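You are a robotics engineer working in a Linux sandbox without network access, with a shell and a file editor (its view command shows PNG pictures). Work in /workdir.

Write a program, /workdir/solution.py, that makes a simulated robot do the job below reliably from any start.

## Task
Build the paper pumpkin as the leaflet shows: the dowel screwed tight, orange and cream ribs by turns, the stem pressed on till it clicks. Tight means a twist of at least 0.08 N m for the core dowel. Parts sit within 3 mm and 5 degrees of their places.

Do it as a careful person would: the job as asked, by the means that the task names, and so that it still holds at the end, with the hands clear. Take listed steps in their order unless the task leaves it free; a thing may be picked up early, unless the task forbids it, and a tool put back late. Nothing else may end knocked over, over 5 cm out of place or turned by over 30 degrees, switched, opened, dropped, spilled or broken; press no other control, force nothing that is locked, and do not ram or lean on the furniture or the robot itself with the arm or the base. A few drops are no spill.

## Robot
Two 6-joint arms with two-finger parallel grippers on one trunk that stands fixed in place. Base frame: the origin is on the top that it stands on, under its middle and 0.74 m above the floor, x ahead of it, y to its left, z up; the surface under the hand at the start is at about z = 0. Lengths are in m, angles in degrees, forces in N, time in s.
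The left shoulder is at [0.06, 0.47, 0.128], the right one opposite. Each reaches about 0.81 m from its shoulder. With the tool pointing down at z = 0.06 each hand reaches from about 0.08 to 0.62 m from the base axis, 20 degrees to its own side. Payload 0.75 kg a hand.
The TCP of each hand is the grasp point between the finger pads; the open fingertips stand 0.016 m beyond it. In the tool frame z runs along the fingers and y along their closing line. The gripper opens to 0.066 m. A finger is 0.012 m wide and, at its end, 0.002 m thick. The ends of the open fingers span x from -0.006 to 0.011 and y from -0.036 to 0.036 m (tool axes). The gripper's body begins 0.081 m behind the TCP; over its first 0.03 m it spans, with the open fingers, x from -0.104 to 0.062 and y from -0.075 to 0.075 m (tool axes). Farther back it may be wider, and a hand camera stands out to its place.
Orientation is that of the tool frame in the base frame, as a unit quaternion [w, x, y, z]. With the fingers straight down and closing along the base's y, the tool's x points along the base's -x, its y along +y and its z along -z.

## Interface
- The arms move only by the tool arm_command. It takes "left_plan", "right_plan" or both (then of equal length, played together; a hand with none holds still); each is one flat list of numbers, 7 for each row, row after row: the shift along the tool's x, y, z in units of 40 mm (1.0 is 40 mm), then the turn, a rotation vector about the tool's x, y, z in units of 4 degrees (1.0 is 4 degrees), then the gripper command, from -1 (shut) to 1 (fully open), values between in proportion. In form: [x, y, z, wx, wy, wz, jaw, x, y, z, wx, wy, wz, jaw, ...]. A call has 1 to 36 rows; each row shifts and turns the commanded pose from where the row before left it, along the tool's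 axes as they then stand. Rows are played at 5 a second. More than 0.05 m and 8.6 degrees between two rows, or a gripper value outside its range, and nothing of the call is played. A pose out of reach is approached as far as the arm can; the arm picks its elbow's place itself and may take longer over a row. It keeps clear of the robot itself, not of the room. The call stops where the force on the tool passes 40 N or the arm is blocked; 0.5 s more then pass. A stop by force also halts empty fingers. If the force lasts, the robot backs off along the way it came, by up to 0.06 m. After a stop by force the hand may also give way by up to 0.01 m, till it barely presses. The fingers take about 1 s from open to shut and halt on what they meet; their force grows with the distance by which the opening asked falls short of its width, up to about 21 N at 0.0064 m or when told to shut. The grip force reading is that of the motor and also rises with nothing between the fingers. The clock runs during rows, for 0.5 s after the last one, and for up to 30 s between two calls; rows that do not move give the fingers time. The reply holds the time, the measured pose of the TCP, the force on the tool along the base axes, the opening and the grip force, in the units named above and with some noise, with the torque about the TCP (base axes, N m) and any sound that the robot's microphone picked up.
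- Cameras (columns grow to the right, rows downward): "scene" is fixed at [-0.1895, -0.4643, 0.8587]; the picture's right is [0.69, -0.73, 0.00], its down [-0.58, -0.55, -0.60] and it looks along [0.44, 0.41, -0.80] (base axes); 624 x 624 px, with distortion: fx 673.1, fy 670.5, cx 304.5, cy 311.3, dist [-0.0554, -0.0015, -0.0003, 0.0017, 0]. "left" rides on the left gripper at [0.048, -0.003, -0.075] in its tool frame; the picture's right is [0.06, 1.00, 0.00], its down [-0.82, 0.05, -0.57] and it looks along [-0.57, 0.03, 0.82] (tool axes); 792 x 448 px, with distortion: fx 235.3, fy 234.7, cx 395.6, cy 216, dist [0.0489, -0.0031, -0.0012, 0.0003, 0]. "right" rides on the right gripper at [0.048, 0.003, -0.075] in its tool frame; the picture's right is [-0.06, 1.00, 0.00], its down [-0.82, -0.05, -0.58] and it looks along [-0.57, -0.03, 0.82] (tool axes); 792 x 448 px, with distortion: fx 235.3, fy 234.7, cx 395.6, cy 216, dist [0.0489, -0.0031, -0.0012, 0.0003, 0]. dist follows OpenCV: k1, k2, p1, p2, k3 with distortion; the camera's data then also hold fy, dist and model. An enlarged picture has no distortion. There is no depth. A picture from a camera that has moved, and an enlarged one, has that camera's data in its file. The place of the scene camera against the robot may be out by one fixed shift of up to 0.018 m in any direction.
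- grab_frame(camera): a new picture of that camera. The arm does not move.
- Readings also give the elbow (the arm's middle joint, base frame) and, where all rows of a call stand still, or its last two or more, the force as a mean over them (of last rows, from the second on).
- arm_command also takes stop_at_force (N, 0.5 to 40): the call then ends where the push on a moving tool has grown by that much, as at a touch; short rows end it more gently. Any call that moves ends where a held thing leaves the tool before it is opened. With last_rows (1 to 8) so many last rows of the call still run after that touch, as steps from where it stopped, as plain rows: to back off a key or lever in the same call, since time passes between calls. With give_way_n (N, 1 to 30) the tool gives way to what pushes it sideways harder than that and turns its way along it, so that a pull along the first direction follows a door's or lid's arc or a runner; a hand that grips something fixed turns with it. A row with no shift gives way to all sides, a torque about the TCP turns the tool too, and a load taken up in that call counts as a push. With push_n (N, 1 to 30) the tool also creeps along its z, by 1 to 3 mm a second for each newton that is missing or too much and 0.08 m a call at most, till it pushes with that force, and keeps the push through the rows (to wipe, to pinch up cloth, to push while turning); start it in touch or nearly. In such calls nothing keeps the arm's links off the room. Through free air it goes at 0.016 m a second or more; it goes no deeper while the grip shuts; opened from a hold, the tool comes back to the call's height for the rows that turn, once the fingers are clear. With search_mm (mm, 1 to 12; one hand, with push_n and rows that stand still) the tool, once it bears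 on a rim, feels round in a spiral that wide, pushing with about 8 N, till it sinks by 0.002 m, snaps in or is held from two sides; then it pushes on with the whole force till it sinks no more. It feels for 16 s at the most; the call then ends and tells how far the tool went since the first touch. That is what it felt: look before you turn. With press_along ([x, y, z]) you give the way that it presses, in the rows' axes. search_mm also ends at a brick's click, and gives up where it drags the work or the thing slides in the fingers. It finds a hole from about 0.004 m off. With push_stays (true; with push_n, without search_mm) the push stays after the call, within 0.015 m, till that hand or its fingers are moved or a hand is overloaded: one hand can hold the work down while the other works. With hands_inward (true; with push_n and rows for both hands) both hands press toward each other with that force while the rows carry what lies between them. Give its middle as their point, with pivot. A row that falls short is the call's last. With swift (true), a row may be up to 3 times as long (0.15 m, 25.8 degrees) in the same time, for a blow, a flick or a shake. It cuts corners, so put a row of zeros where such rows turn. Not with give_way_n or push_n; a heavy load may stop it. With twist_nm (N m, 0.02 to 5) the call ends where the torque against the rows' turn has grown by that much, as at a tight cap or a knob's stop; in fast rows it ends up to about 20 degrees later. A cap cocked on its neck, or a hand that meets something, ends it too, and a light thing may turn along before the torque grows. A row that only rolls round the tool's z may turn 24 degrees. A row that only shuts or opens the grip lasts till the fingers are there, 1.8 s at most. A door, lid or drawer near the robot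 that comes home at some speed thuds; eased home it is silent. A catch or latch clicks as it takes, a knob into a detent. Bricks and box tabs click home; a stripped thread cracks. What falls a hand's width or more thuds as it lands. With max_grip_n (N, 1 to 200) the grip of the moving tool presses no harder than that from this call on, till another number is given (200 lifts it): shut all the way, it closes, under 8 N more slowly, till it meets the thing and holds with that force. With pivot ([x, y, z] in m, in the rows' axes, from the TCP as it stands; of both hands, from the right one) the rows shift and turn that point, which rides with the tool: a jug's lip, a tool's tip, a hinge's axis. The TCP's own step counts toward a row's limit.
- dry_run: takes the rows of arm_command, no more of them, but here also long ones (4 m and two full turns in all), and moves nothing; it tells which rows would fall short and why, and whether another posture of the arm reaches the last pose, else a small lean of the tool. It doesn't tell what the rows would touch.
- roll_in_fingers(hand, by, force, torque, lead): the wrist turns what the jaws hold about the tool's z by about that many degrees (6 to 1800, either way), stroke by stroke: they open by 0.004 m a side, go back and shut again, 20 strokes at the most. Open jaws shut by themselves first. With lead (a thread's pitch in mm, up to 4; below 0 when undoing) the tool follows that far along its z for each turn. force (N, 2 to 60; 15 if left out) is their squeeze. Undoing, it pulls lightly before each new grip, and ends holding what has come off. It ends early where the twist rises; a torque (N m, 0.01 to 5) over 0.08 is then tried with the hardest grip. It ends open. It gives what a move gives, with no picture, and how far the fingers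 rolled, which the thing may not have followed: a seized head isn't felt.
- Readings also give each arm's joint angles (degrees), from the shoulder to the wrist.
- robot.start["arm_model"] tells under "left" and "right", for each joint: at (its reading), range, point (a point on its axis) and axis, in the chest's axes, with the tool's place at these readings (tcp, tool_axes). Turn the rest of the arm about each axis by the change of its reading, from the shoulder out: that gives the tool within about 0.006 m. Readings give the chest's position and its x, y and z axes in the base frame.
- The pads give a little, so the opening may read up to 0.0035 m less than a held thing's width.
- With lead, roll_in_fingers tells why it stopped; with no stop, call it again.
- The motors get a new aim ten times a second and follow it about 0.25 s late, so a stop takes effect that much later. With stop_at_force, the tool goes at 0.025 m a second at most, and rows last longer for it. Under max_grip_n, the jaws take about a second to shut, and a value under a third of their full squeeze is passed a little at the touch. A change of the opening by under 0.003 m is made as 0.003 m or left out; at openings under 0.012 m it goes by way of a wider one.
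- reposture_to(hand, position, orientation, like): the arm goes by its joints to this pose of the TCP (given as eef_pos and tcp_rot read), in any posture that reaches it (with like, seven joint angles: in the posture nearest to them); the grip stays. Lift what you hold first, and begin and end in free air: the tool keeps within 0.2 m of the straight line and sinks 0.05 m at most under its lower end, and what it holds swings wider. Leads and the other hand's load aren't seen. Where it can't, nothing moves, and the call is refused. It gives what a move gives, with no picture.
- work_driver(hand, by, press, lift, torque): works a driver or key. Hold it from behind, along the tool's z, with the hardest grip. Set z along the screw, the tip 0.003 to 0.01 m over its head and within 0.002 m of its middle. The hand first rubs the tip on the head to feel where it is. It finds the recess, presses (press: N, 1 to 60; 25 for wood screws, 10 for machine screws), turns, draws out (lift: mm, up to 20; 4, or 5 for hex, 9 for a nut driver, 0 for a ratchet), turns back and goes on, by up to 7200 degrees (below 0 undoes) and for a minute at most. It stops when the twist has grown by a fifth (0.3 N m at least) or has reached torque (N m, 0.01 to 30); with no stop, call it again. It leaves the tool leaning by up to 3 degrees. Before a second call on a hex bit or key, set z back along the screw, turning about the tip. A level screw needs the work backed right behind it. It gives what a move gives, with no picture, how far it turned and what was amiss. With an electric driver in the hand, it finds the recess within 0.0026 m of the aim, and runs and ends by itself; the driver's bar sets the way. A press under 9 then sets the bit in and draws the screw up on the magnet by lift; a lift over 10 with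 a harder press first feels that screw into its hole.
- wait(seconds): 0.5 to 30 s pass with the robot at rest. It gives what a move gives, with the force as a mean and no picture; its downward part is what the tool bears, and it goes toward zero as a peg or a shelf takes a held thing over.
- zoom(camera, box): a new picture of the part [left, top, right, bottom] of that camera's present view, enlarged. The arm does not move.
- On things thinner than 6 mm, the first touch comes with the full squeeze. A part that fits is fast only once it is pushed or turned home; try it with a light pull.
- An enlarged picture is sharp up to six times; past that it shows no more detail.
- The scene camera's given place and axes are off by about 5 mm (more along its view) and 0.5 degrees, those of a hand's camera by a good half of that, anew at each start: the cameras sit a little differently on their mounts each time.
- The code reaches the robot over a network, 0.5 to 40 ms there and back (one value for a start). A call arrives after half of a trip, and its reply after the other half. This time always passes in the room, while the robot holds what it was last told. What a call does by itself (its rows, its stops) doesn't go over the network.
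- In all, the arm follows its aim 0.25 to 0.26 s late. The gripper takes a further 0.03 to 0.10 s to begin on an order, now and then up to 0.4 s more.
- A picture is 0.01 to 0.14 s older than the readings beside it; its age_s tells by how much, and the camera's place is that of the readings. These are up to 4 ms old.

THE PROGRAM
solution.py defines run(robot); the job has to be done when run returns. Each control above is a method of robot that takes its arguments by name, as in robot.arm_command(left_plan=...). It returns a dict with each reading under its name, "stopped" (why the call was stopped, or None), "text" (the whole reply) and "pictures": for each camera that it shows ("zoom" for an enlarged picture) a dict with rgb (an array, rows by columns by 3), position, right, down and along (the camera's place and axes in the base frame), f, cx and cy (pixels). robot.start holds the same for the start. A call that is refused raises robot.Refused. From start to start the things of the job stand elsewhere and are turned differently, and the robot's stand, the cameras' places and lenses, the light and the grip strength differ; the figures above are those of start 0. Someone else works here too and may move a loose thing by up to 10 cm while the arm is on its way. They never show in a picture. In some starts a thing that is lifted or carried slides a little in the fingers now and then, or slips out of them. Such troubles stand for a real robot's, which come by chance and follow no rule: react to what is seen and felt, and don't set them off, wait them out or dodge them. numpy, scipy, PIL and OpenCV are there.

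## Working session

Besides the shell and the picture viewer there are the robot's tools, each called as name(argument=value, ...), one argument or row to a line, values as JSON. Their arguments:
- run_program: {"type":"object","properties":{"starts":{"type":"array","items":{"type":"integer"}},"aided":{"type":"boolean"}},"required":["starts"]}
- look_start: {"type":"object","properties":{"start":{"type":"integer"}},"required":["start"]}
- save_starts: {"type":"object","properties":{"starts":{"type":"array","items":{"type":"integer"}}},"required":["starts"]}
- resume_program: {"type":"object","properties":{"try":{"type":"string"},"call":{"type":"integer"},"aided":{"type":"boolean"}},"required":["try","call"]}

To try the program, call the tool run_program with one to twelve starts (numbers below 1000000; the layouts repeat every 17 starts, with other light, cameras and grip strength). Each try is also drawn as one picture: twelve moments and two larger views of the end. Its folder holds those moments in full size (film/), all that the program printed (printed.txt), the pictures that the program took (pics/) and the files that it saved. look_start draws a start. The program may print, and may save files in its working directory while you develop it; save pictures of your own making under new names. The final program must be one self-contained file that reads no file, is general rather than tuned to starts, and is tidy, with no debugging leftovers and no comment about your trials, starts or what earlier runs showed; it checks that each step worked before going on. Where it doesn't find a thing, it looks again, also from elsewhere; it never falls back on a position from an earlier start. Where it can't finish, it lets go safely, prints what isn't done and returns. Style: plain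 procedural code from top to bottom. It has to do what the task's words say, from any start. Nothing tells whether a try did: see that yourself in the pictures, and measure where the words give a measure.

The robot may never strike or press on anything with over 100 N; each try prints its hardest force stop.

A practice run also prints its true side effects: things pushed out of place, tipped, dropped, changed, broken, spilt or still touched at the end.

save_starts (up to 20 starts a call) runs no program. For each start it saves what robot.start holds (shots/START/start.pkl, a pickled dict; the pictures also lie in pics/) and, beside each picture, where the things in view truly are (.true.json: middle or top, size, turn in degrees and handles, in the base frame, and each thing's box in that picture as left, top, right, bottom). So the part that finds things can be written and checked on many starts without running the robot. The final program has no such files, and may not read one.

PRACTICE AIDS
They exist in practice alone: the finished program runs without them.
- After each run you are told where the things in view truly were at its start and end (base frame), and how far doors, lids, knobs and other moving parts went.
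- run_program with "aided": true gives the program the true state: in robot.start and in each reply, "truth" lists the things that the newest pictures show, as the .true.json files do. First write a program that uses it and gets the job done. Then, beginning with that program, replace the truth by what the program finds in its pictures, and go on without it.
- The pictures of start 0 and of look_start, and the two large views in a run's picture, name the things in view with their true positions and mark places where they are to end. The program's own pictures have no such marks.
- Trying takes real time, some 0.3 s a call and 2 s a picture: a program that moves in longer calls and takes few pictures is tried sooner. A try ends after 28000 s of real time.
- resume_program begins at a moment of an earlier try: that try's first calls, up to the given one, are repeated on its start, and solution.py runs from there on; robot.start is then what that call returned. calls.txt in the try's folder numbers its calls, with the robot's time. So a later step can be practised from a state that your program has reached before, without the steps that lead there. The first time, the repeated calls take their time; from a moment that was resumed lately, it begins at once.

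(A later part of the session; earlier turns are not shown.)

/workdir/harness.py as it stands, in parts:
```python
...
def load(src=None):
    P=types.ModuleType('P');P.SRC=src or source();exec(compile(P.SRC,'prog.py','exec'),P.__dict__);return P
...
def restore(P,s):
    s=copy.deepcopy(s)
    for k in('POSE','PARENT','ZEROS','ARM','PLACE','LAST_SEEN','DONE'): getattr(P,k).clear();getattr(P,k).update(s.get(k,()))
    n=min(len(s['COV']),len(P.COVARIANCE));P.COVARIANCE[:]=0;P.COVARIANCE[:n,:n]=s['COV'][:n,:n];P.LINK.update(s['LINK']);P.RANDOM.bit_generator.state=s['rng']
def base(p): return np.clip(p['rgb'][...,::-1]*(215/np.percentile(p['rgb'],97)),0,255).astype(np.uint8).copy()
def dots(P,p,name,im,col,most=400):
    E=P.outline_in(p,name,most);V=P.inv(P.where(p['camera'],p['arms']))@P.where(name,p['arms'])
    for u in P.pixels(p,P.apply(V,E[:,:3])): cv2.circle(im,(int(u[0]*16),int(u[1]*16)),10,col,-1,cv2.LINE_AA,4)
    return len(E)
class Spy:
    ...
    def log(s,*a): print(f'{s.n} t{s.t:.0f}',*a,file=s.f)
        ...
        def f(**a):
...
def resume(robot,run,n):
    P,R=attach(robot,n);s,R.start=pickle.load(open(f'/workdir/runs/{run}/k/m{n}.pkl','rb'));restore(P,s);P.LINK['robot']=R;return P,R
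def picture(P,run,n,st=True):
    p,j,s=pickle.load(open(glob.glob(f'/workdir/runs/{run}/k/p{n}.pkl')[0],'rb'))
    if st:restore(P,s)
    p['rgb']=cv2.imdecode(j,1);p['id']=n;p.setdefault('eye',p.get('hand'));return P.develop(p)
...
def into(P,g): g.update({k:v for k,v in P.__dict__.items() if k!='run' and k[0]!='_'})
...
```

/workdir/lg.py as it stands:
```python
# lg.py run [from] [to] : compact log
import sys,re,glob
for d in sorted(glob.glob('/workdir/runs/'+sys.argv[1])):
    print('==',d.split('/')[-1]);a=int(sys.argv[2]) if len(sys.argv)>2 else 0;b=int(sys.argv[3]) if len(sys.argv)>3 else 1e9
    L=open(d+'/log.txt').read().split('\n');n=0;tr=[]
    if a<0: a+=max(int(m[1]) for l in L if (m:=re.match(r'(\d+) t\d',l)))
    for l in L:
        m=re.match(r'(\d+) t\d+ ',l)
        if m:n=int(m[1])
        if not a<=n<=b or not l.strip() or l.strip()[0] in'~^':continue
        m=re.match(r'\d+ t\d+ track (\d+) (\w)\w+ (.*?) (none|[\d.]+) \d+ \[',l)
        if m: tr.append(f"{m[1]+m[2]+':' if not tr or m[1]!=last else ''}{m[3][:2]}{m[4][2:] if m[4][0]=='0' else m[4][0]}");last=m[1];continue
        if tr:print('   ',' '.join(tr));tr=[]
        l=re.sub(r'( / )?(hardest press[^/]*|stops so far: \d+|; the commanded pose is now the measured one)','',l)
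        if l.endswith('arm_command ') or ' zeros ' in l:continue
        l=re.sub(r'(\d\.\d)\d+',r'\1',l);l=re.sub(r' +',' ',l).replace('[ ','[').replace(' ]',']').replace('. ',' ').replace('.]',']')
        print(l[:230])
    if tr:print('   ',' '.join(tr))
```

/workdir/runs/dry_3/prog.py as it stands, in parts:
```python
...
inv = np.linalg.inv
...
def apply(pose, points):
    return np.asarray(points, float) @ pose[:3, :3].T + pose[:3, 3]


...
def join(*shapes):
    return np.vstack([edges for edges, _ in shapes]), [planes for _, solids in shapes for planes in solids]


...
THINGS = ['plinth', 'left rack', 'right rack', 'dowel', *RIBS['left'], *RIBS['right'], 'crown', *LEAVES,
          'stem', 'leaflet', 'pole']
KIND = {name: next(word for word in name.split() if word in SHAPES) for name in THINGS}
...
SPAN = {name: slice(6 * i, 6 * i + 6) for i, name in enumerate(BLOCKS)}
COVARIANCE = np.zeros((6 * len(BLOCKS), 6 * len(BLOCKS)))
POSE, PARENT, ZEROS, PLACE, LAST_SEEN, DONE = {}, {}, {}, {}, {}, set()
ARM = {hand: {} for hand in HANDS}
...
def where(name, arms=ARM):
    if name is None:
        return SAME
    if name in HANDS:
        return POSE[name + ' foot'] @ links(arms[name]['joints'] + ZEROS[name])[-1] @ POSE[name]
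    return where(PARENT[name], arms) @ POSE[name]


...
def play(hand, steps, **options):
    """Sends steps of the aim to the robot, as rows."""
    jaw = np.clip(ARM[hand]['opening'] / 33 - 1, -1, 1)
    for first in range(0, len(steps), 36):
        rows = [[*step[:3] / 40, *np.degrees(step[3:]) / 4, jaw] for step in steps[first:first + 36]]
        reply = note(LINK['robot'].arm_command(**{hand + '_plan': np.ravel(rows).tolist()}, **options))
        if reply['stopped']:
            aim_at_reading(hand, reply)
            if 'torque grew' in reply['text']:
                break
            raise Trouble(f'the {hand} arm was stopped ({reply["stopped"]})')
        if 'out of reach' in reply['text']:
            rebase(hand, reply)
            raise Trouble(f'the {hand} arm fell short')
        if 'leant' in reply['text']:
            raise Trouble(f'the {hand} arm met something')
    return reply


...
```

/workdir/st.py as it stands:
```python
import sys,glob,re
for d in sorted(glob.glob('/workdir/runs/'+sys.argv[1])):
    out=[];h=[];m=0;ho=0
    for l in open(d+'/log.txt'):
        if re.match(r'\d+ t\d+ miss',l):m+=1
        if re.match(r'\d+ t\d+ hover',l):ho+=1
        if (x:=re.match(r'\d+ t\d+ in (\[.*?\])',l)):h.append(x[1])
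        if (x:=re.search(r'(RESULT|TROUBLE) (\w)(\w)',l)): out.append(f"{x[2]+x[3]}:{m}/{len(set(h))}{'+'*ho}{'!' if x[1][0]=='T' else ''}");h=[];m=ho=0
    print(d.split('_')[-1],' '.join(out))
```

```bash
cd /workdir; python3 st.py '040*'; grep -n "TROUBLE\|GIVE\|Error" runs/040_*/log.txt | cut -c1-150; python3 lg.py 040_start0 -6
```

```text
start0 do:3/1 or:1/1 or:1/1 or:1/1 or:1/1 or:1/1 cr:1/1+ cr:2/1+ cr:2/1+ cr:2/2++ cr:2/4+++++ cr:2/1 le:4/1+ le:4/1+ st:3/1+ st:0/0 st:0/0! st:0/0!
start1 do:2/1+ do:0/0! do:0/0 or:2/1 or:1/1 or:1/1 or:1/1 or:1/1 cr:2/8+++++++++! cr:0/1 cr:2/1 cr:2/1+ cr:3/1++ cr:2/0! cr:0/0! cr:1/2+ cr:1/1 le:2/1 le:1/1 st:1/1 st:0/0 le:0/0 le:0/0
start12 do:3/1 or:2/1 or:1/1 or:1/1 or:0/0! or:1/0! or:0/0! or:1/8+++++++ or:0/0! or:0/0! or:0/0! or:0/0! or:0/0! or:0/0! or:0/0!
start14 do:3/1 do:0/0! do:0/0 do:0/0! do:0/0 do:0/0! do:0/0 do:0/0! do:0/0 do:0/0! do:0/0 do:0/0!
start3 do:3/1 or:1/1 or:1/1 or:1/1 or:1/2+ or:1/1+ cr:2/1 cr:1/1+ cr:1/1+ cr:1/1+ cr:1/1 cr:1/2+ le:4/1+ le:4/1+ st:0/0! st:1/1 st:0/0 le:0/0 le:0/0 le:0/0 le:0/0
start7 do:2/1 or:1/1 or:1/1 or:1/1 or:1/1 or:1/1 cr:1/1 cr:1/1 cr:1/3++ cr:2/1+ cr:2/2+ cr:2/1 le:3/1+ le:4/1+ st:4/3+++ st:0/0 le:0/0 le:0/0
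runs/040_start0/log.txt:1805:667 t1008 TROUBLE straighten_leaves the plinth is not where it was
runs/040_start0/log.txt:1862:671 t1008 TROUBLE straighten_leaves the leaf 1 is not on the pumpkin
runs/040_start0/log.txt:1886:KeyError: 'leaf 1'
runs/040_start1/log.txt:200:188 t353 TROUBLE dowel the dowel does not get tight
runs/040_start1/log.txt:745:427 t694 TROUBLE cream rib 1 the cream rib 1 does not go in
runs/040_start1/log.txt:1173:550 t874 TROUBLE cream rib 5 the right arm was stopped (stopped in row 5 (right hand): the force on the tool passed its l
runs/040_start1/log.txt:1196:558 t888 TROUBLE cream rib 5 the right arm was stopped (stopped in row 5 (right hand): the force on the tool passed its l
runs/040_start12/log.txt:326:269 t476 TROUBLE orange rib 3 the orange rib 3 does not sit in its place
runs/040_start12/log.txt:339:279 t496 TROUBLE orange rib 4 the left arm was stopped (stopped in row 23 (left hand): the force on the tool passed its l
runs/040_start12/log.txt:354:288 t522 TROUBLE orange rib 4 the orange rib 4 is not to be found
runs/040_start12/log.txt:648:366 t625 TROUBLE orange rib 3 the orange rib 3 is not to be found
runs/040_start12/log.txt:657:369 t632 TROUBLE orange rib 4 the orange rib 4 is not to be found
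runs/040_start12/log.txt:665:371 t634 TROUBLE orange rib 3 the orange rib 3 is not to be found
runs/040_start12/log.txt:673:373 t636 TROUBLE orange rib 4 the orange rib 4 is not to be found
runs/040_start12/log.txt:681:375 t637 TROUBLE orange rib 3 the orange rib 3 is not to be found
runs/040_start12/log.txt:689:377 t639 TROUBLE orange rib 4 the orange rib 4 is not to be found
runs/040_start12/log.txt:697:379 t640 TROUBLE orange rib 3 the orange rib 3 is not to be found
runs/040_start12/log.txt:699:379 t640 GIVE UP Traceback (most recent call last):
runs/040_start14/log.txt:132:139 t245 TROUBLE dowel the right hand has no free way
runs/040_start14/log.txt:143:147 t272 TROUBLE dowel the left hand finds no room to hold the plinth
runs/040_start14/log.txt:154:153 t283 TROUBLE dowel the left hand finds no room to hold the plinth
runs/040_start14/log.txt:165:159 t293 TROUBLE dowel the left hand finds no room to hold the plinth
runs/040_start14/log.txt:176:165 t303 TROUBLE dowel the left hand finds no room to hold the plinth
runs/040_start14/log.txt:187:171 t313 TROUBLE dowel the left hand finds no room to hold the plinth
runs/040_start14/log.txt:189:171 t313 GIVE UP Traceback (most recent call last):
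runs/040_start3/log.txt:1436:585 t895 TROUBLE stem the right arm was stopped (stopped in row 5 (right hand): the force on the tool passed its limit at
== 040_start0
    666r:pl76 667l:pl76 666r:pl59 667l:pln 666r:cr60 667l:cr85 666r:crn 667l:cr87 666r:or58 667l:or83 666r:orn 667l:or84 666r:or82 667l:or27 666r:or26 667l:or93 666r:or23 667l:orn 666r:cr62 667l:cr60 666r:cr45 667l:cr83 666r:crn 667l:cr83 666r:pl76 667l:pl76 666r:pl59 667l:pln 666r:cr88 667l:cr48 666r:crn 667l:cr24 666r:or58 667l:or68 666r:orn 667l:or69 666r:or59 667l:or68 666r:or83 667l:or37 666r:or18 667l:orn 666r:cr85 667l:cr42 666r:cr50 667l:cr49 666r:crn 667l:cr83 666r:pl76 667l:pl76 666r:pl59 667l:pln 666r:cr88 667l:cr41 666r:crn 667l:cr46 666r:or60 667l:or68 666r:orn 667l:or69 666r:or59 667l:or67 666r:or83 667l:or40 666r:or42 667l:orn 666r:cr85 667l:cr41 666r:cr50 667l:cr51 666r:crn 667l:cr83
667 t1008 TROUBLE straighten_leaves the plinth is not where it was
    668r:pl67 669l:pl75 668r:pl59 669l:pln 668r:cr97 669l:cr55 668r:crn 669l:cr28 668r:or48 669l:or70 668r:orn 669l:or67 668r:or62 669l:or66 668r:or81 669l:or38 668r:or13 669l:orn 668r:cr77 669l:cr36 668r:cr52 669l:cr48 668r:crn 669l:cr91 668r:pl68 669l:pl75 668r:pl65 669l:pln 668r:cr97 669l:cr56 668r:crn 669l:cr51 668r:or47 669l:or70 668r:orn 669l:or77 668r:or83 669l:or54 668r:or29 669l:or93 668r:or13 669l:orn 668r:cr77 669l:cr48 668r:cr42 669l:cr78 668r:crn 669l:cr85 670r:le36 671l:le84 le84 670r:le16 le79 671l:le18 le91 670r:le23
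671 t1008 TROUBLE straighten_leaves the leaf 1 is not on the pumpkin
671 t1008 Traceback (most recent call last):
 File "solution.py", line 5, in run
 try: P.run(R)
 File "prog.py", line 1772, in run
 persist(straighten_leaves)
 File "prog.py", line 1747, in persist
 return step(*arguments)
 File "prog.py", line 1712, in straighten_leaves
 verify(name)
 File "prog.py", line 1629, in verify
 if not inspect(name, (.7, .7, 1.5, 2, 3 if name in LEAVES else 1, 2 * (KIND[name] not in ('dowel', 'stem')))):
 File "prog.py", line 1355, in inspect
 eyes = sorted(HANDS, key=lambda hand: -norm((where(hand) - where(name))[:3, 3]))
 File "prog.py", line 1355, in <lambda>
 eyes = sorted(HANDS, key=lambda hand: -norm((where(hand) - where(name))[:3, 3]))
 File "prog.py", line 273, in where
 return where(PARENT[name], arms) @ POSE[name]
KeyError: 'leaf 1'
671 t1008 plinth None [205.9 5.6 0.4 | yaw 30.4 tilt 0.1]
671 t1008 left rack None [357.6 219.3 0.0 | yaw -88.2 tilt 0.0]
671 t1008 right rack None [405.0 -296.3 0.0 | yaw -90.1 tilt 0.0]
671 t1008 dowel plinth [205.9 5.5 20.4 | yaw 30.4 tilt 0.1]
671 t1008 orange rib 1 plinth [205.9 5.5 20.4 | yaw -113.6 tilt 0.1]
671 t1008 orange rib 2 plinth [206.3 5.0 20.4 | yaw 173.4 tilt 1.0]
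671 t1008 orange rib 3 plinth [205.9 5.6 20.4 | yaw -41.6 tilt 0.1]
671 t1008 orange rib 4 plinth [206.6 6.7 20.4 | yaw 29.4 tilt 0.2]
671 t1008 orange rib 5 plinth [205.7 5.4 20.4 | yaw 101.0 tilt 5.5]
671 t1008 cream rib 1 plinth [206.8 4.7 20.5 | yaw -3.7 tilt 1.9]
671 t1008 cream rib 2 plinth [205.9 6.1 20.4 | yaw -77.7 tilt 0.5]
671 t1008 cream rib 3 plinth [205.8 5.5 20.5 | yaw 138.2 tilt 1.2]
671 t1008 cream rib 4 plinth [205.9 5.6 20.4 | yaw -149.6 tilt 0.2]
671 t1008 cream rib 5 plinth [207.6 6.8 20.5 | yaw 67.3 tilt 4.7]
671 t1008 crown plinth [205.7 6.1 120.1 | yaw 30.5 tilt 0.3]
671 t1008 leaf 2 plinth [206.5 5.6 137.3 | yaw -130.1 tilt 6.2]
671 t1008 stem plinth [206.1 5.8 144.9 | yaw -104.8 tilt 0.9]
```

```bash
cd /workdir && cat > lg.py <<'EOF'
# lg.py run [from] [to] : compact log; env T=1 also shows tracks
import sys,re,glob,os
for d in sorted(glob.glob('/workdir/runs/'+sys.argv[1])):
    print('==',d.split('/')[-1]);a=int(sys.argv[2]) if len(sys.argv)>2 else 0;b=int(sys.argv[3]) if len(sys.argv)>3 else 1e9
    L=open(d+'/log.txt').read().split('\n');n=0;tr=[];ids=[]
    if a<0: a+=max(int(m[1]) for l in L if (m:=re.match(r'(\d+) t\d',l)))
    def flush():
        if tr: print('   ',' '.join(tr) if os.environ.get('T') or len(tr)<6 else ','.join(dict.fromkeys(ids))+f' ({len(tr)}) .. '+' '.join(t.split(':')[-1] for t in tr[-2:]))
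        tr.clear();ids.clear()
    for l in L:
        m=re.match(r'(\d+) t\d+ ',l)
        if m:n=int(m[1])
        if not a<=n<=b or not l.strip() or l.strip()[0] in'~^':continue
        m=re.match(r'\d+ t\d+ track (\d+) (\w)\w+ (.*?) (none|[\d.]+) \d+ \[',l)
        if m: tr.append(f"{m[1]+m[2]+':' if not tr or m[1]!=last else ''}{m[3][:2]}{m[4][2:] if m[4][0]=='0' else m[4][0]}");last=m[1];ids.append(m[1]+m[2]);continue
        l=re.sub(r'( / )?(hardest press[^/]*|stops so far: \d+|; the commanded pose is now the measured one| \(the readings are from after the stop\))','',l)
        if l.endswith('arm_command ') or ' zeros ' in l:continue
        flush()
        l=re.sub(r'(\d\.\d)\d+',r'\1',l);l=re.sub(r' +',' ',l).replace('[ ','[').replace(' ]',']').replace('. ',' ').replace('.]',']')
        print(re.sub(r' t\d+ ',' ',l,1)[:200])
    flush()
EOF
cat > ov.py <<'EOF'
# ov.py run cols scale ids... : pictures with the model as believed when the picture was taken (or state of id@other)
from harness import *
P=load();run,cols,sc=sys.argv[1],int(sys.argv[2]),float(sys.argv[3]);ims=[]
for a in sys.argv[4:]:
    if '_' in a: run=a;continue
    n,_,k=a.partition('@');p=picture(P,run,int(n))
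    if k: restore(P,(lambda d:d[-1] if len(d)==3 else d[0])(pickle.load(open(glob.glob(f'runs/{run}/k/?{k}.pkl')[0],'rb'))))
    im=base(p)
    for name in P.THINGS[:-2]:
        if name in P.POSE: dots(P,p,name,im,(0,255,255) if P.KIND[name]!='rib' else(255,255,0),300)
    cv2.putText(im,a,(3,15),0,.55,(0,0,255),2);ims.append(cv2.resize(cv2.copyMakeBorder(im,0,9,0,9,0)[:448,:792],None,fx=sc,fy=sc,interpolation=cv2.INTER_AREA))
while len(ims)%cols:ims.append(ims[0]*0)
cv2.imwrite('v/a.png',np.vstack([np.hstack(ims[i:i+cols]) for i in range(0,len(ims),cols)]))
EOF
python3 lg.py 040_start0 630 667; python3 ov.py 040_start0 2 1 666 667
```

```text
== 040_start0
    629l:st93 630r:st93
631 hover [-0.7 3.1 16.0]
    634l,635r,636l,637r (26) .. st96 st92
637 slip [-3.2 -0.1 1.4 -0.5 -0.1 -0.5]
639 in [0.5 1.1 14.7] [0.5 -1.1 5.4] 3.0
    641l,642r,643l,644r (26) .. st94 st95
644 seat [-0.8 0.7 1.3] [0.8 0.3 -0.2] [-8.7 -9.4 0.2]
646 MARK in stem
    647l,648r,649l,650r (26) .. st96 st88
650 RESULT stem [-0.2 -0.0 1.2 -0.3 -0.0 -0.1]
655 press 10 [4.2 13.6 9.8] [1.2 -0.5 0.0] [0.3 -0.2]
656 press 14 [4.3 14.1 12.3] [1.6 -1.1 -0.1] [0.3 -0.2]
657 TEXT arm_command heard: snap
657 press 18 [-4.3 -16.3 11.6] [1.6 0.6 -1.0] [0.3 -0.0]
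    661l,662r,663l,664r (26) .. st98 st90
664 RESULT stem [-0.4 -0 0.1 -0.2 -0.9 -0.1]
664 MARK done stem
    666r,667l (72) .. crn cr83
667 TROUBLE straighten_leaves the plinth is not where it was/workdir/lg.py:20: DeprecationWarning: 'count' is passed as positional argument
  print(re.sub(r' t\d+ ',' ',l,1)[:200])
```

View /workdir/v/a.png

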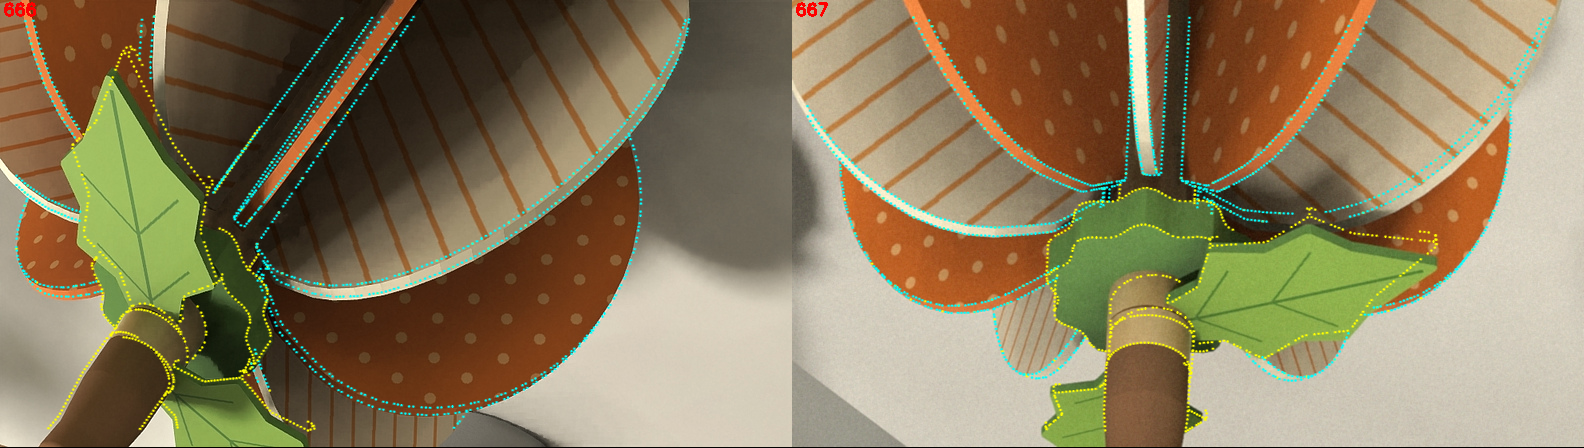

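```bash
cd /workdir && sed -i "s/' ',l,1)/' ',l,count=1)/" lg.py; python3 lg.py 040_start1 125 215; python3 lg.py 040_start14 120 147
```

```text
== 040_start1
    125l,126r (6) .. do85 don
126 stroke [-0.0 -0.1 23.9 -0.0 0.0 0] [214.5 -5.1 0.0 | yaw 3.9 tilt 0.0] [-4.5 -6.9 18.9]
    132l,133r (6) .. do88 don
133 stroke [0.0 0.0 23.0 -0.0 -0.0 0] [214.8 -3.9 0.0 | yaw 4.4 tilt 0.0] [-2.8 -3.1 17.6]
    140l,141r (6) .. do84 don
141 stroke [0.0 0.0 22.3 -0.0 -0.1 0] [215.1 -3.2 0.0 | yaw 4.7 tilt 0.0] [-4.8 -3.6 16.6]
    148l,149r (6) .. do84 don
149 stroke [0.0 0.0 21.4 -0.0 -0.1 0] [215.3 -3.5 0.1 | yaw 5.3 tilt 0.1] [-2.0 -0.9 17.1]
153 TEXT arm_command stopped in row 31 (left hand): the torque grew by the amount asked
153 stop at 70.9 [0.3 0.0 -0.1] [1.6 -2.4 0.7]
154 torque [-34 -2 15] [-3.7 15.3 0.9]
    156l,157r (6) .. do90 don
157 stroke [0.0 0 21.0 -0 -0.0 0] [218.7 -1.7 0.0 | yaw -12.1 tilt 0.0] [0.2 0.2 0.0]
160 TEXT arm_command stopped in row 3 (left hand): the torque grew by the amount asked
160 stop at -156.6 [0.2 0.1 -0.0] [0.3 -2.9 -0.4]
161 torque [-19 -5 21] [-0.6 5.6 0.8]
    163l,164r (6) .. do90 don
164 stroke [0.0 0.0 20.7 -0.0 -0.0 0] [227.4 3.4 0.0 | yaw -25.0 tilt 0.0] [-0.4 -0.2 0.1]
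167 TEXT arm_command stopped in row 3 (left hand): the torque grew by the amount asked
167 stop at -151.5 [0.2 -0.0 -0.0] [1.7 -2.5 -0.4]
168 torque [-3 3 21] [1.2 1.4 0]
    170l,171r (6) .. do88 don
171 stroke [0.0 -0.0 20.8 -0.0 -0.0 0] [230.3 3.8 0.1 | yaw -29.6 tilt 0.0] [-0.0 0.0 0.4]
174 TEXT arm_command stopped in row 9 (left hand): the torque grew by the amount asked
174 stop at -106.6 [0.2 0.0 -0.1] [1.1 -3.4 2]
175 torque [-37 7 11] [-3.3 7.8 0.4]
    177l,178r (6) .. do89 don
178 stroke [-0.0 -0.0 20.7 -0.0 -0.0 0] [230.1 4.7 0.1 | yaw -19.8 tilt 0.0] [-0.0 -0.1 0.0]
181 TEXT arm_command stopped in row 8 (left hand): the torque grew by the amount asked
181 stop at -109.8 [0.2 0.0 -0.1] [1.4 -4.6 2.1]
182 torque [13 -6 19] [1.6 -5.5 3.8]
    184l,185r (6) .. do87 don
185 stroke [-0.0 -0.0 20.7 -0.0 0 0] [227.7 7.1 0.1 | yaw -16.3 tilt 0.0] [-0.6 -0.2 0.4]
188 TROUBLE dowel the dowel does not get tight
188 MARK trouble
    192l,193r,194l (8) .. don do83
194 RESULT dowel [-0.1 -0.2 0.1 0.0 0.0 135]
195 hold [44 43 83 60 87 -84] 61.0
    200l,201r (6) .. do84 don
201 stroke [-0.0 -0.1 21.3 0.1 0.1 0] [227.7 7.0 -0.0 | yaw -16.1 tilt 0.0] [-5.8 -5.3 10.4]
204 TEXT arm_command stopped in row 2 (left hand): the torque grew by the amount asked
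204 stop at -158.2 [0.2 0.0 -0.1] [1.4 -3.2 1.3]
205 torque [-30 -15 10] [0 0 -1.4]
    207l,208r (6) .. do85 don
208 stroke [0.0 -0.0 21.0 0 -0.0 0] [227.0 7.8 -0.0 | yaw -2.8 tilt 0.0] [-2.9 -2.5 0.3]
211 TEXT arm_command stopped in row 36 (left hand): the torque grew by the amount asked
211 stop at 95.6 [0.1 0.1 -0.0] [-0.2 -1.4 0.5]
212 torque [-18 -10 -1] [-0.7 0.2 0.2]
    214l,215r (6) .. do84 don
215 stroke [0.0 0.0 20.7 0.0 -0.0 0] [230.7 11.3 0.0 | yaw -19.6 tilt 0.0] [-1.0 -1.7 0.1]
== 040_start14
120 miss [1 0.3 -0.8]
121 taken dowel 16.5 [-2.0 -0.0 0.5 -0.0 -0.3 -0.0]
122 MARK held dowel
    125r,126l,128r,129l (12) .. do93 do88
131 in [-1.5 -0.1 15.2] [-0.6 -0.3 4.7] 1.6
    133r,134l (6) .. do93 do87
134 seat [-0.0 0.0 0.3] [0.0 0.0 0.1] [-0.4 -1.7 11.2]
136 MARK in dowel
    137r,138l (6) .. do95 do85
138 RESULT dowel [-0.0 0.0 0.3 -0.0 0 0.1]
139 hold [90 16 124 -84 30 -39] 47.0
139 TROUBLE dowel the right hand has no free way
139 MARK trouble
    143r,144l,145r (8) .. don do90
145 RESULT dowel [-0.2 -0.0 2.5 -0.1 0.0 0.1]
147 TROUBLE dowel the left hand finds no room to hold the plinth
147 MARK trouble
```

```bash
cd /workdir && python3 lg.py 040_start12 140 290 | cut -c1-130
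```

```text
== 040_start12
    139l,140r (6) .. do87 don
140 stroke [-0 -0.0 23.4 -0.0 0.0 0] [212.9 -1.2 0.0 | yaw -2.2 tilt 0.0] [-6.1 -6.8 14.7]
    146l,147r (6) .. do92 don
147 stroke [0.0 -0.0 23.0 0.0 0.0 0] [212.7 -0.2 0.0 | yaw -1.6 tilt 0.0] [-2.0 -1.7 15.2]
    154l,155r (6) .. do88 don
155 stroke [0.0 -0.0 22.2 -0.0 -0.1 0] [212.7 0.5 0.1 | yaw -1.5 tilt 0.0] [-1.3 -0.5 15.2]
    162l,163r (6) .. do89 don
163 stroke [0.0 -0.0 21.5 -0.0 -0.0 0] [212.4 0.7 0.1 | yaw -1.4 tilt 0.0] [-1.1 -0.2 15.4]
167 TEXT arm_command stopped in row 26 (left hand): the torque grew by the amount asked
167 stop at 31.0 [-0.3 -0.0 -0.1] [-3.1 9.4 0.1]
168 torque [-4 -10 16] [0.4 0.9 -0.2]
    170l,171r (6) .. do94 don
171 stroke [0.0 0.0 21.4 -0.1 0.1 0] [215.7 3.7 0.1 | yaw 14.5 tilt 0.0] [0.4 0.1 -0.1]
174 TEXT arm_command stopped in row 3 (left hand): the torque grew by the amount asked
174 stop at -156.2 [-0.3 0.0 -0.0] [-1.7 3.7 0.8]
175 torque [1 -12 19] [0 4.2 -0.3]
    177l,178r (6) .. do86 don
178 stroke [0.0 0 20.6 -0.1 0.0 0] [219.3 8.5 0.1 | yaw 7.2 tilt 0.0] [1.1 0.9 -0.0]
181 TEXT arm_command stopped in row 3 (left hand): the torque grew by the amount asked
181 stop at -146.3 [-0.2 -0.0 -0.0] [-1.2 3.7 -0.8]
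182 torque [0 -32 16] [-0.6 5.9 0.1]
    184l,185r (6) .. do90 don
185 stroke [-0 -0.0 20.5 -0.0 -0 0] [222.8 12.2 0.1 | yaw 1.1 tilt 0.0] [1.6 1.8 -0.1]
187 MARK done dowel
    190l:pl97 pl97 192l:pl95 pl95
193 miss [0.0 -0.1 -1.7]
194 taken plinth 6.5 [-0.3 0.2 1.7 0.1 -0.1 0.2]
    200l:pl94 pl94
200 plan orange rib 1 left [46.7 -0 94 0 180 0] [-63 -2 115 -1 65 42]
    202l:or95 204l:or96
205 miss [-1.1 -0.6 0.8]
206 taken orange rib 1 1.9 [1.5 -0.3 -1.4 -0.2 -0.0 -0.1]
207 MARK held orange rib 1
    210r,211l,213r,214l (12) .. or82 or94
216 in [-0.2 -0.4 19.4] [-0.7 0.3 11.0] 0.6
    218r,219l (6) .. or78 or81
219 seat [0.1 0.3 0.7] [0.1 -0.0 -0.3] [-0.8 0.9 9.8]
221 MARK in orange rib 1
    222r,223l (6) .. or88 or71
223 RESULT orange rib 1 [-0.3 -0.2 -0.4 0.2 0.0 -0.4]
223 MARK done orange rib 1
223 plan orange rib 2 left [46.7 -0 94 0 180 0] [-57 3 108 -1 66 47]
    225l:or98 227l:or97
228 miss [0.4 -0.8 1.3]
229 taken orange rib 2 1.9 [-0.3 -0.1 -1.8 -0.0 0.0 0.0]
230 MARK held orange rib 2
    233r,234l,236r,237l (18) .. or88 or92
239 in [1.7 -0.3 17.6] [0.1 -0.7 9.3] 2.1
    241r,242l (8) .. or93 or85
242 seat [0.1 0.1 0.4] [-0.1 -0.1 0.0] [0.1 -2.8 10.7]
244 MARK in orange rib 2
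    245r,246l (10) .. or90 or96
246 RESULT orange rib 2 [0.3 -0.0 -0.0 0.0 -0.2 0.1]
246 MARK done orange rib 2
246 plan orange rib 3 left [46.7 -0 94 0 180 0] [-53 9 101 -1 68 51]
    248l:or97 250l:or96
251 miss [-0.2 -1.2 0.1]
252 taken orange rib 3 1.9 [0.6 -0.0 -0.0 -0.1 0.0 -0.1]
253 MARK held orange rib 3
    256r,257l,259r,260l (20) .. or86 or94
262 in [-0.4 1.9 21.0] [-0.4 -0.6 6.6] 3.7
    264r,265l (10) .. or80 or89
265 seat [0.0 -0.6 -0.0] [-0.0 -0.1 0.0] [7.4 -14.5 3.3]
267 MARK in orange rib 3
    268r,269l (12) .. or96 or89
269 RESULT orange rib 3 [0.4 2.2 0.2 -0.0 -0.3 3.7]
269 TROUBLE orange rib 3 the orange rib 3 does not sit in its place
269 MARK trouble
    271l:pl87 pl94 or96 or98
271 plan orange rib 4 left [46.7 -0 94 0 180 0] [-50 15 92 -1 71 55]
    273l:or96 275l:or92
276 miss [-0.4 -1.4 2.7]
277 taken orange rib 4 1.9 [-0.4 -0.3 -3.9 -0.3 0.1 -0.2]
278 MARK held orange rib 4
279 TEXT arm_command , the hardest at 40 N / stopped in row 23 (left hand): the force on the tool passed its limit at 40 N
279 TROUBLE orange rib 4 the left arm was stopped (stopped in row 23 (left hand): the force on the tool passed its limit at 40 N)
279 MARK trouble
280 TEXT arm_command , the hardest at 40 N
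281 TEXT arm_command , the hardest at 40 N
282 TEXT arm_command , the hardest at 40 N
    283r:pl95 pl93 or97 or98
283 aside orange rib 4
284 TEXT arm_command , the hardest at 40 N
285 TEXT arm_command , the hardest at 40 N
286 TEXT arm_command , the hardest at 40 N
287 TEXT arm_command , the hardest at 40 N
288 TEXT arm_command , the hardest at 40 N
288 TROUBLE orange rib 4 the orange rib 4 is not to be found
288 MARK trouble
289 TEXT arm_command , the hardest at 40 N
290 TEXT arm_command , the hardest at 40 N
```

```bash
cd /workdir && sed -i "s/|stops so far: \\\\d+|/|stops so far: \\\\d+(, the hardest at \\\\d+ N)?|/" lg.py; grep " track 26[489] \| track 265 " runs/040_start12/log.txt | cut -d' ' -f4- | tr -s ' '; python3 ov.py 040_start12 2 1 268@271 269@271
```

```text
264 right plinth 0.87 260 [-0.37 -0.38 0.23 0.02 0.03 -0.12] 0.1s
265 left plinth 0.85 319 [ 0.33 0.96 0.07 0.09 -0.03 0.08] 0.1s
264 right plinth 0.91 251 [-0.58 0.18 -0.35 -0.04 0.02 0.11] 0.1s
265 left plinth 0.83 323 [ 0.52 0.07 0.09 0.08 -0.06 0.04] 0.1s
264 right orange rib 1 0.90 313 [ 0.1 1.34 0.54 -0.14 -0.01 -1. ] 0.1s
265 left orange rib 1 0.68 36 [ 0. 0. -0. 0. 0. -0.] 0.0s
264 right orange rib 2 0.92 88 [ 0.26 -0.04 0.08 -0.06 0.01 -0. ] 0.0s
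265 left orange rib 2 0.83 34 [-0.24 0.03 -0.07 0.13 -0.04 -0.18] 0.0s
264 right orange rib 3 0.80 293 [ 0.01 -0.63 -0.28 -0.01 0.11 0.51] 0.1s
265 left orange rib 3 0.89 63 [-0.02 0.58 -0.22 0.1 -0.1 -0.33] 0.0s
268 right plinth 0.67 274 [-0.86 -0.9 -0.36 -0.06 0.01 -0.13] 0.1s
269 left plinth 0.83 353 [ 0.61 1.21 -0.04 0.02 -0.02 0.3 ] 0.0s
268 right plinth 0.68 283 [-0.56 -0.66 -0.54 -0.08 0.03 -4.35] 0.1s
269 left plinth 0.54 361 [-0. 0. -0. -0. -0. -0.] 0.0s
268 right orange rib 2 0.90 97 [ 0.65 0.43 -0.12 -0.47 -0.01 0. ] 0.0s
269 left orange rib 2 0.75 51 [-1.19 -0.4 -0.01 0.18 0.05 0.02] 0.1s
268 right orange rib 1 0.63 342 [-0. 0. -0. 0. -0. -0.] 0.0s
269 left orange rib 1 0.65 39 [ 0. -0. -0. -0. -0. -0.] 0.0s
268 right orange rib 3 0.90 341 [-0.4 -0.65 -2.16 0.68 0.47 4.24] 0.1s
269 left orange rib 3 0.53 202 [-0.22 0.65 -0.36 0.32 -0.01 1.02] 0.0s
269 left orange rib 3 0.96 197 [-0.98 1.67 -1.72 0.4 -0.34 3.88] 0.0s
268 right orange rib 3 0.89 339 [ 0.46 -0.78 -1.54 -0.15 0.34 0.05] 0.0s
```

View /workdir/v/a.png

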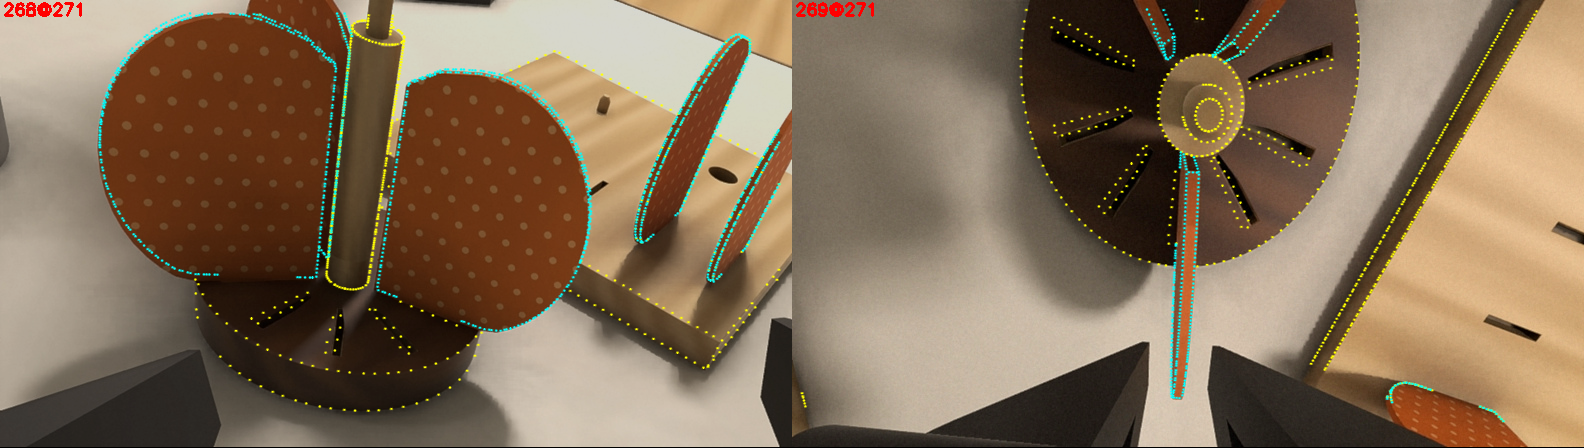

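```bash
cd /workdir && python3 lg.py 040_start1 350 445 | grep -v "^    " | cut -c1-110; python3 lg.py 040_start1 535 580 | cut -c1-130;  python3 lg.py 040_start3 578 600 | cut -c1-130
```

```text
== 040_start1
350 seat [0.1 0.1 1.2] [-0.0 0.1 0.0] [6.9 -21.3 4.2]
352 MARK in orange rib 5
354 RESULT orange rib 5 [0.6 0.3 0.6 0.0 -0.2 0.0]
354 MARK done orange rib 5
354 plan cream rib 1 right [46.7 -0 94 0 180 0] [50 -12 126 2 69 126]
360 miss [1.0 0.2 -4.2]
362 miss [1.3 -0.4 -1.0]
363 taken cream rib 1 1.9 [-1.4 -0.0 0.7 0.2 -0.2 0.6]
364 MARK held cream rib 1
372 hover [1.6 2.7 22.8]
378 in [0.8 -1.4 18.1] [0.4 0.7 14.1] 10.1
378 hover [0.8 -1.4 18.1]
384 in [-0.3 -1.8 20.3] [-0.6 0.9 13.9] 13.5
384 hover [-0.3 -1.8 20.3]
393 in [1.5 -0.7 19.8] [1.2 1.9 13.9] 13.4
393 hover [1.5 -0.7 19.8]
399 in [0.2 -2.5 18.4] [-0.4 1.4 14] 13.8
399 hover [0.2 -2.5 18.4]
405 in [-0.2 0.0 17.4] [-1.1 3.3 13.6] 12.2
405 hover [-0.2 0.0 17.4]
414 in [0.2 -2.3 19.2] [-0.4 -0.0 14.0] 13.8
414 hover [0.2 -2.3 19.2]
420 in [1.9 -0.7 19.0] [1.6 1.8 14.1] 13.3
420 hover [1.9 -0.7 19.0]
426 in [-2.5 -2.1 19.7] [-3.0 -1.1 14.3] 12.4
426 hover [-2.5 -2.1 19.7]
427 TROUBLE cream rib 1 the cream rib 1 does not go in
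427 MARK trouble
441 in [1.2 -1 19.8] [0.4 0.1 9.2] 0.2
444 seat [0.2 -0.3 0.6] [-0.4 0.2 0.2] [-0.4 -1.6 7.9]
== 040_start1
    536l,537r (22) .. cr94 cr85
537 seat [-0.1 -0.1 0.7] [-0.5 -0.5 -0.1] [0.8 2.1 3.9]
539 MARK in cream rib 4
    540l,541r (22) .. cr96 cr93
541 RESULT cream rib 4 [-1.1 -1.7 -0.7 -2.5 -0.4 -1.8]
541 MARK done cream rib 4
541 plan cream rib 5 right [37.3 0 94 180 0 0] [35 14 93 2 75 -69]
    543r:cr98 545r:cr96
546 miss [-0.1 -2.5 -20.1]
548 miss [-0.3 -2.7 -20.0]
550 TEXT arm_command / stopped in row 5 (right hand): the force on the tool passed its limit at 40 N
550 TROUBLE cream rib 5 the right arm was stopped (stopped in row 5 (right hand): the force on the tool passed its limit at 40 N)
550 MARK trouble
    553r (11) .. cr98 or90
553 plan cream rib 5 right [37.3 0 94 180 0 0] [35 14 93 2 76 -69]
    555r:cr56 cr95 557r:cr66 cr74
558 TEXT arm_command / stopped in row 5 (right hand): the force on the tool passed its limit at 40 N
558 TROUBLE cream rib 5 the right arm was stopped (stopped in row 5 (right hand): the force on the tool passed its limit at 40 N)
558 MARK trouble
    561r (11) .. or88 cr89
561 plan cream rib 5 right [37.3 0 94 180 0 0] [31 20 85 7 84 -73]
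    563r,565r,567r,569r (11) .. ri55 ri81
569 plan cream rib 5 right [37.3 0 94 180 0 0] [31 20 85 7 84 -73]
    571r:cr64 cr72 573r:cr64 cr66
574 miss [1.9 -1.2 3.9]
575 taken cream rib 5 1.9 [-1.4 0.0 -4.4 0.3 -0.2 -0.7]
576 MARK held cream rib 5
    579l,580r (24) .. cr75 cr97
580 slip [0.0 0.0 -3.8 -0.6 4.8 0.7]
== 040_start3
    577l,578r,579l,580r (26) .. le93 le81
580 RESULT leaf 2 [-0.5 -0.0 0.2 0.4 6.3 0.1]
580 MARK done leaf 2
580 plan stem right [0 4.7 34 127.2 -127.2 -0] [7 7 120 2 52 -138]
    582r:st84 584r:st83
585 TEXT arm_command / stopped in row 5 (right hand): the force on the tool passed its limit at 52 N
585 TROUBLE stem the right arm was stopped (stopped in row 5 (right hand): the force on the tool passed its limit at 52 N)
585 MARK trouble
    588l (12) .. cr94 or1
588 plan stem right [0 4.7 34 127.2 -127.2 -0] [6 8 119 3 54 -138]
    590r:st89 592r:st89
593 miss [-1.9 1.7 1.5]
594 taken stem 17.8 [2.3 0.1 -3.1 0.1 0.6 -0.2]
596 MARK held stem
    599l,600r (24) .. or94 or89
```

```bash
cd /workdir && python3 ov.py 040_start1 2 .9 375@381 376@381 545@553 557@561 040_start3 584@588 592@599 2>&1 | tail -1; ls runs/040_start1/k | grep -E "p3[78]" | tr '\n' ' '; sed -n '544,546p' runs/040_start1/calls.txt | cut -c1-900
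```

```text
p370.pkl p371.pkl p375.pkl p376.pkl p38.pkl p381.pkl p382.pkl p387.pkl p388.pkl 544 867.0 s arm_command
545 867.0 s zoom
546 868.9 s arm_command
```

View /workdir/v/a.png

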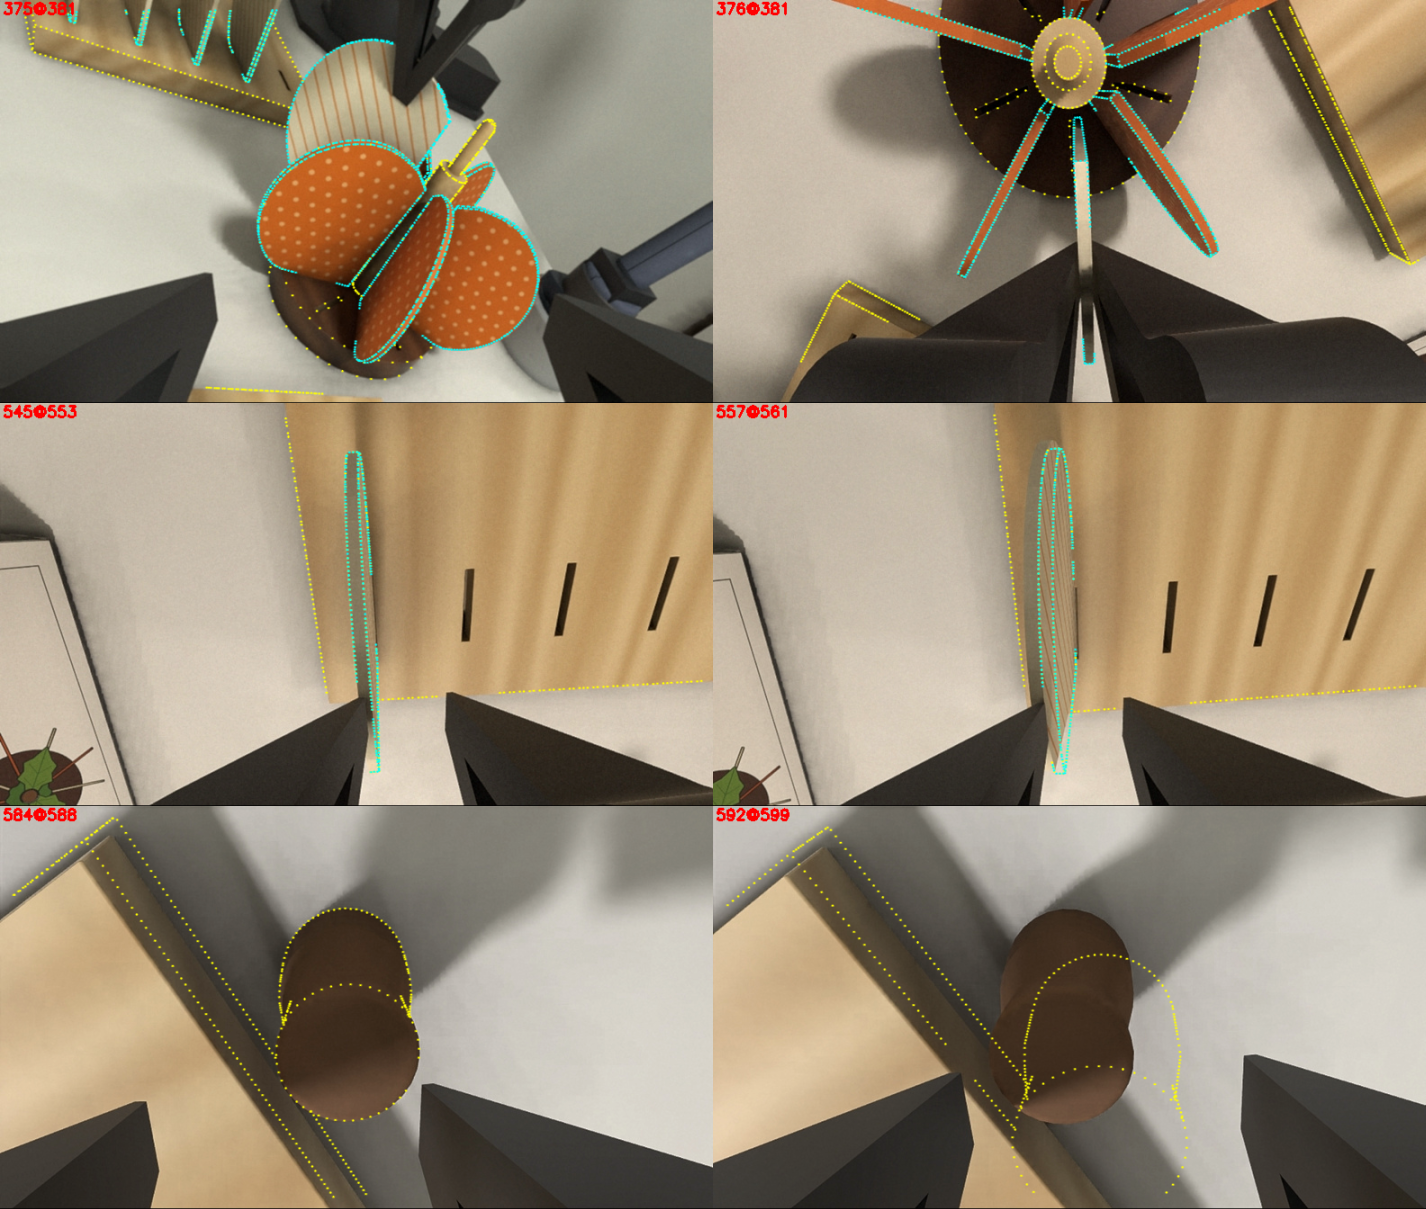

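```bash
cd /workdir && cat > an31.py <<'EOF'
from harness import *
P=load();into(P,globals())
for run in sys.argv[2:]:
    h=sys.argv[1];print(run)
    ms=sorted(int(f.split('/m')[-1][:-4]) for f in glob.glob(f'runs/{run}/k/m*.pkl'))
    for n in ms[::max(1,len(ms)//9)]+ms[-1:]:
        restore(P,pickle.load(open(f'runs/{run}/k/m{n}.pkl','rb'))[0])
        print(n,POSE[h+' camera'][:3,3].round(1),np.sqrt(np.diag(COVARIANCE)[SPAN[h+' camera']][:3]),np.degrees(ZEROS[h]).round(1),'bias',np.degrees(ARM[h]['bias']).round(1))
EOF
python3 an31.py right 040_start1 040_start3 | tr -s ' '; cat > an32.py <<'EOF'
from harness import *
P=load();into(P,globals())
for run,n,name in(('040_start1',545,'cream rib 5'),('040_start1',557,'cream rib 5'),('040_start3',584,'stem')):
    p=picture(P,run,n);print(apply(inv(where('right'))@where(name),[42,0,100] if name!='stem' else [0,0,30]),ARM['right']['width'])
EOF
python3 an32.py
```

```text
040_start1
47 [ 49.4 -0.4 -74.5] [0.38 0.3 0.38] [ 0.6 -0.5 -0. -2.6 -3.1 6. ] bias [-0.2 0.7 -0.5 0.4 0. -0.2]
225 [ 49.2 -0.9 -73.7] [0.33 0.16 0.18] [ 0.6 -0.1 -0.3 -2.6 -3.1 6. ] bias [ 0.3 1.9 -0.4 -0.6 -0.3 0.1]
282 [ 49.5 -0.8 -73.8] [0.32 0.14 0.17] [ 0.5 -0.3 -0.1 -2.6 -3.1 6. ] bias [ 0.5 2.7 -0.7 -2.2 -1.8 -0.2]
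314 [ 49.5 -0.8 -74.1] [0.31 0.12 0.15] [ 0.6 -0.3 -0. -2.6 -3.1 6.1] bias [-0. 2.3 -0.1 -1.6 -2.2 -0.6]
354 [ 49.7 -0.8 -74.1] [0.31 0.11 0.14] [ 0.6 -0.4 -0. -2.6 -3.1 6.1] bias [ 0.9 2.4 0.1 -2.6 -1.9 -0.6]
458 [ 49.9 -0.9 -74.3] [0.3 0.09 0.1 ] [ 0.6 -0.4 -0. -2.6 -3.1 6.2] bias [ 0.8 3.3 1.3 -2.3 -1.8 0.9]
504 [ 49.8 -0.9 -74.3] [0.29 0.09 0.1 ] [ 0.6 -0.4 -0. -2.6 -3.1 6.1] bias [ 0.7 2.7 3.1 -1.2 -2.6 -0.2]
558 [ 49.7 -1. -74.4] [0.29 0.08 0.09] [ 0.6 -0.4 0. -2.6 -3.1 6.2] bias [-0. 3.6 0.5 -1. -0.3 0.3]
625 [ 49.6 -1.1 -74.2] [0.28 0.08 0.09] [ 0.9 -0.4 0. -2.6 -3.1 6.2] bias [-0.1 1.1 -0.9 1. 0.2 -0.1]
669 [ 49.6 -1.1 -74.1] [0.28 0.07 0.08] [ 0.7 -0.4 -0. -2.6 -3.1 6.2] bias [ 0.2 1.1 -0.9 0.3 0.6 0.4]
738 [ 49.6 -1. -74.1] [0.27 0.07 0.08] [ 0.6 -0.4 -0. -2.6 -3.1 6.1] bias [-0.2 1.2 -1.2 1.1 0.4 -0.1]
738 [ 49.6 -1. -74.1] [0.27 0.07 0.08] [ 0.6 -0.4 -0. -2.6 -3.1 6.1] bias [-0.2 1.2 -1.2 1.1 0.4 -0.1]
040_start3
47 [ 47.1 4.7 -77.3] [0.4 0.34 0.37] [ 0.9 -0.2 0.4 -2.5 -0.4 -6.7] bias [ 0.1 0.7 -0.5 -0.2 -0.1 0.1]
170 [ 47.5 4.6 -77. ] [0.35 0.19 0.26] [ 0.9 -0. 0.2 -2.5 -0.3 -6.7] bias [ 0.1 0.6 -0.4 0.3 -0. -0.1]
209 [ 48. 4.6 -77. ] [0.34 0.18 0.23] [ 0.8 -0.2 0.4 -2.6 -0.4 -6.7] bias [ 0.3 1.3 0.1 -0.7 -0.8 0.6]
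259 [ 47.9 4.4 -76.8] [0.32 0.15 0.18] [ 0.8 -0.3 0.4 -2.6 -0.4 -6.7] bias [-0.1 1.6 -0. -0.6 -1.3 0.3]
299 [ 47.9 4.2 -76.8] [0.31 0.13 0.16] [ 0.8 -0.3 0.5 -2.5 -0.4 -6.7] bias [-0.1 2.5 0.1 -0.2 0.4 0.8]
344 [ 47.8 4.2 -77. ] [0.29 0.11 0.13] [ 0.7 -0.3 0.5 -2.5 -0.4 -6.7] bias [-0.6 2.6 0.4 1.1 -0.3 -0.1]
399 [ 47.7 4.3 -77. ] [0.28 0.1 0.12] [ 0.7 -0.3 0.5 -2.5 -0.4 -6.7] bias [-0.5 2.8 0.3 0.8 -0.1 -0. ]
432 [ 47.7 4.3 -77. ] [0.28 0.1 0.12] [ 1. -0.3 0.4 -2.5 -0.3 -6.6] bias [-0.5 2.4 0.9 0.7 -0.5 0.5]
536 [ 47.7 4.2 -77. ] [0.27 0.08 0.11] [ 0.9 -0.3 0.5 -2.5 -0.3 -6.6] bias [-0.6 2.9 -0.4 1.5 0.5 -0.4]
596 [ 47.7 4.2 -76.9] [0.27 0.08 0.11] [ 0.9 -0.3 0.4 -2.5 -0.3 -6.6] bias [-0.2 1.4 0.1 -0.3 -0.2 0.7]
633 [ 47.7 4.1 -76.8] [0.27 0.08 0.1 ] [ 0.9 -0.3 0.4 -2.5 -0.3 -6.4] bias [-0.2 0.7 -0.6 0.2 -0.1 0.1]
[ 5.34 -9.29 16.89] 18.9
[ 8.92 -1.01 16.35] 18.1
[10.88  8.7  24.04] 34.8
```

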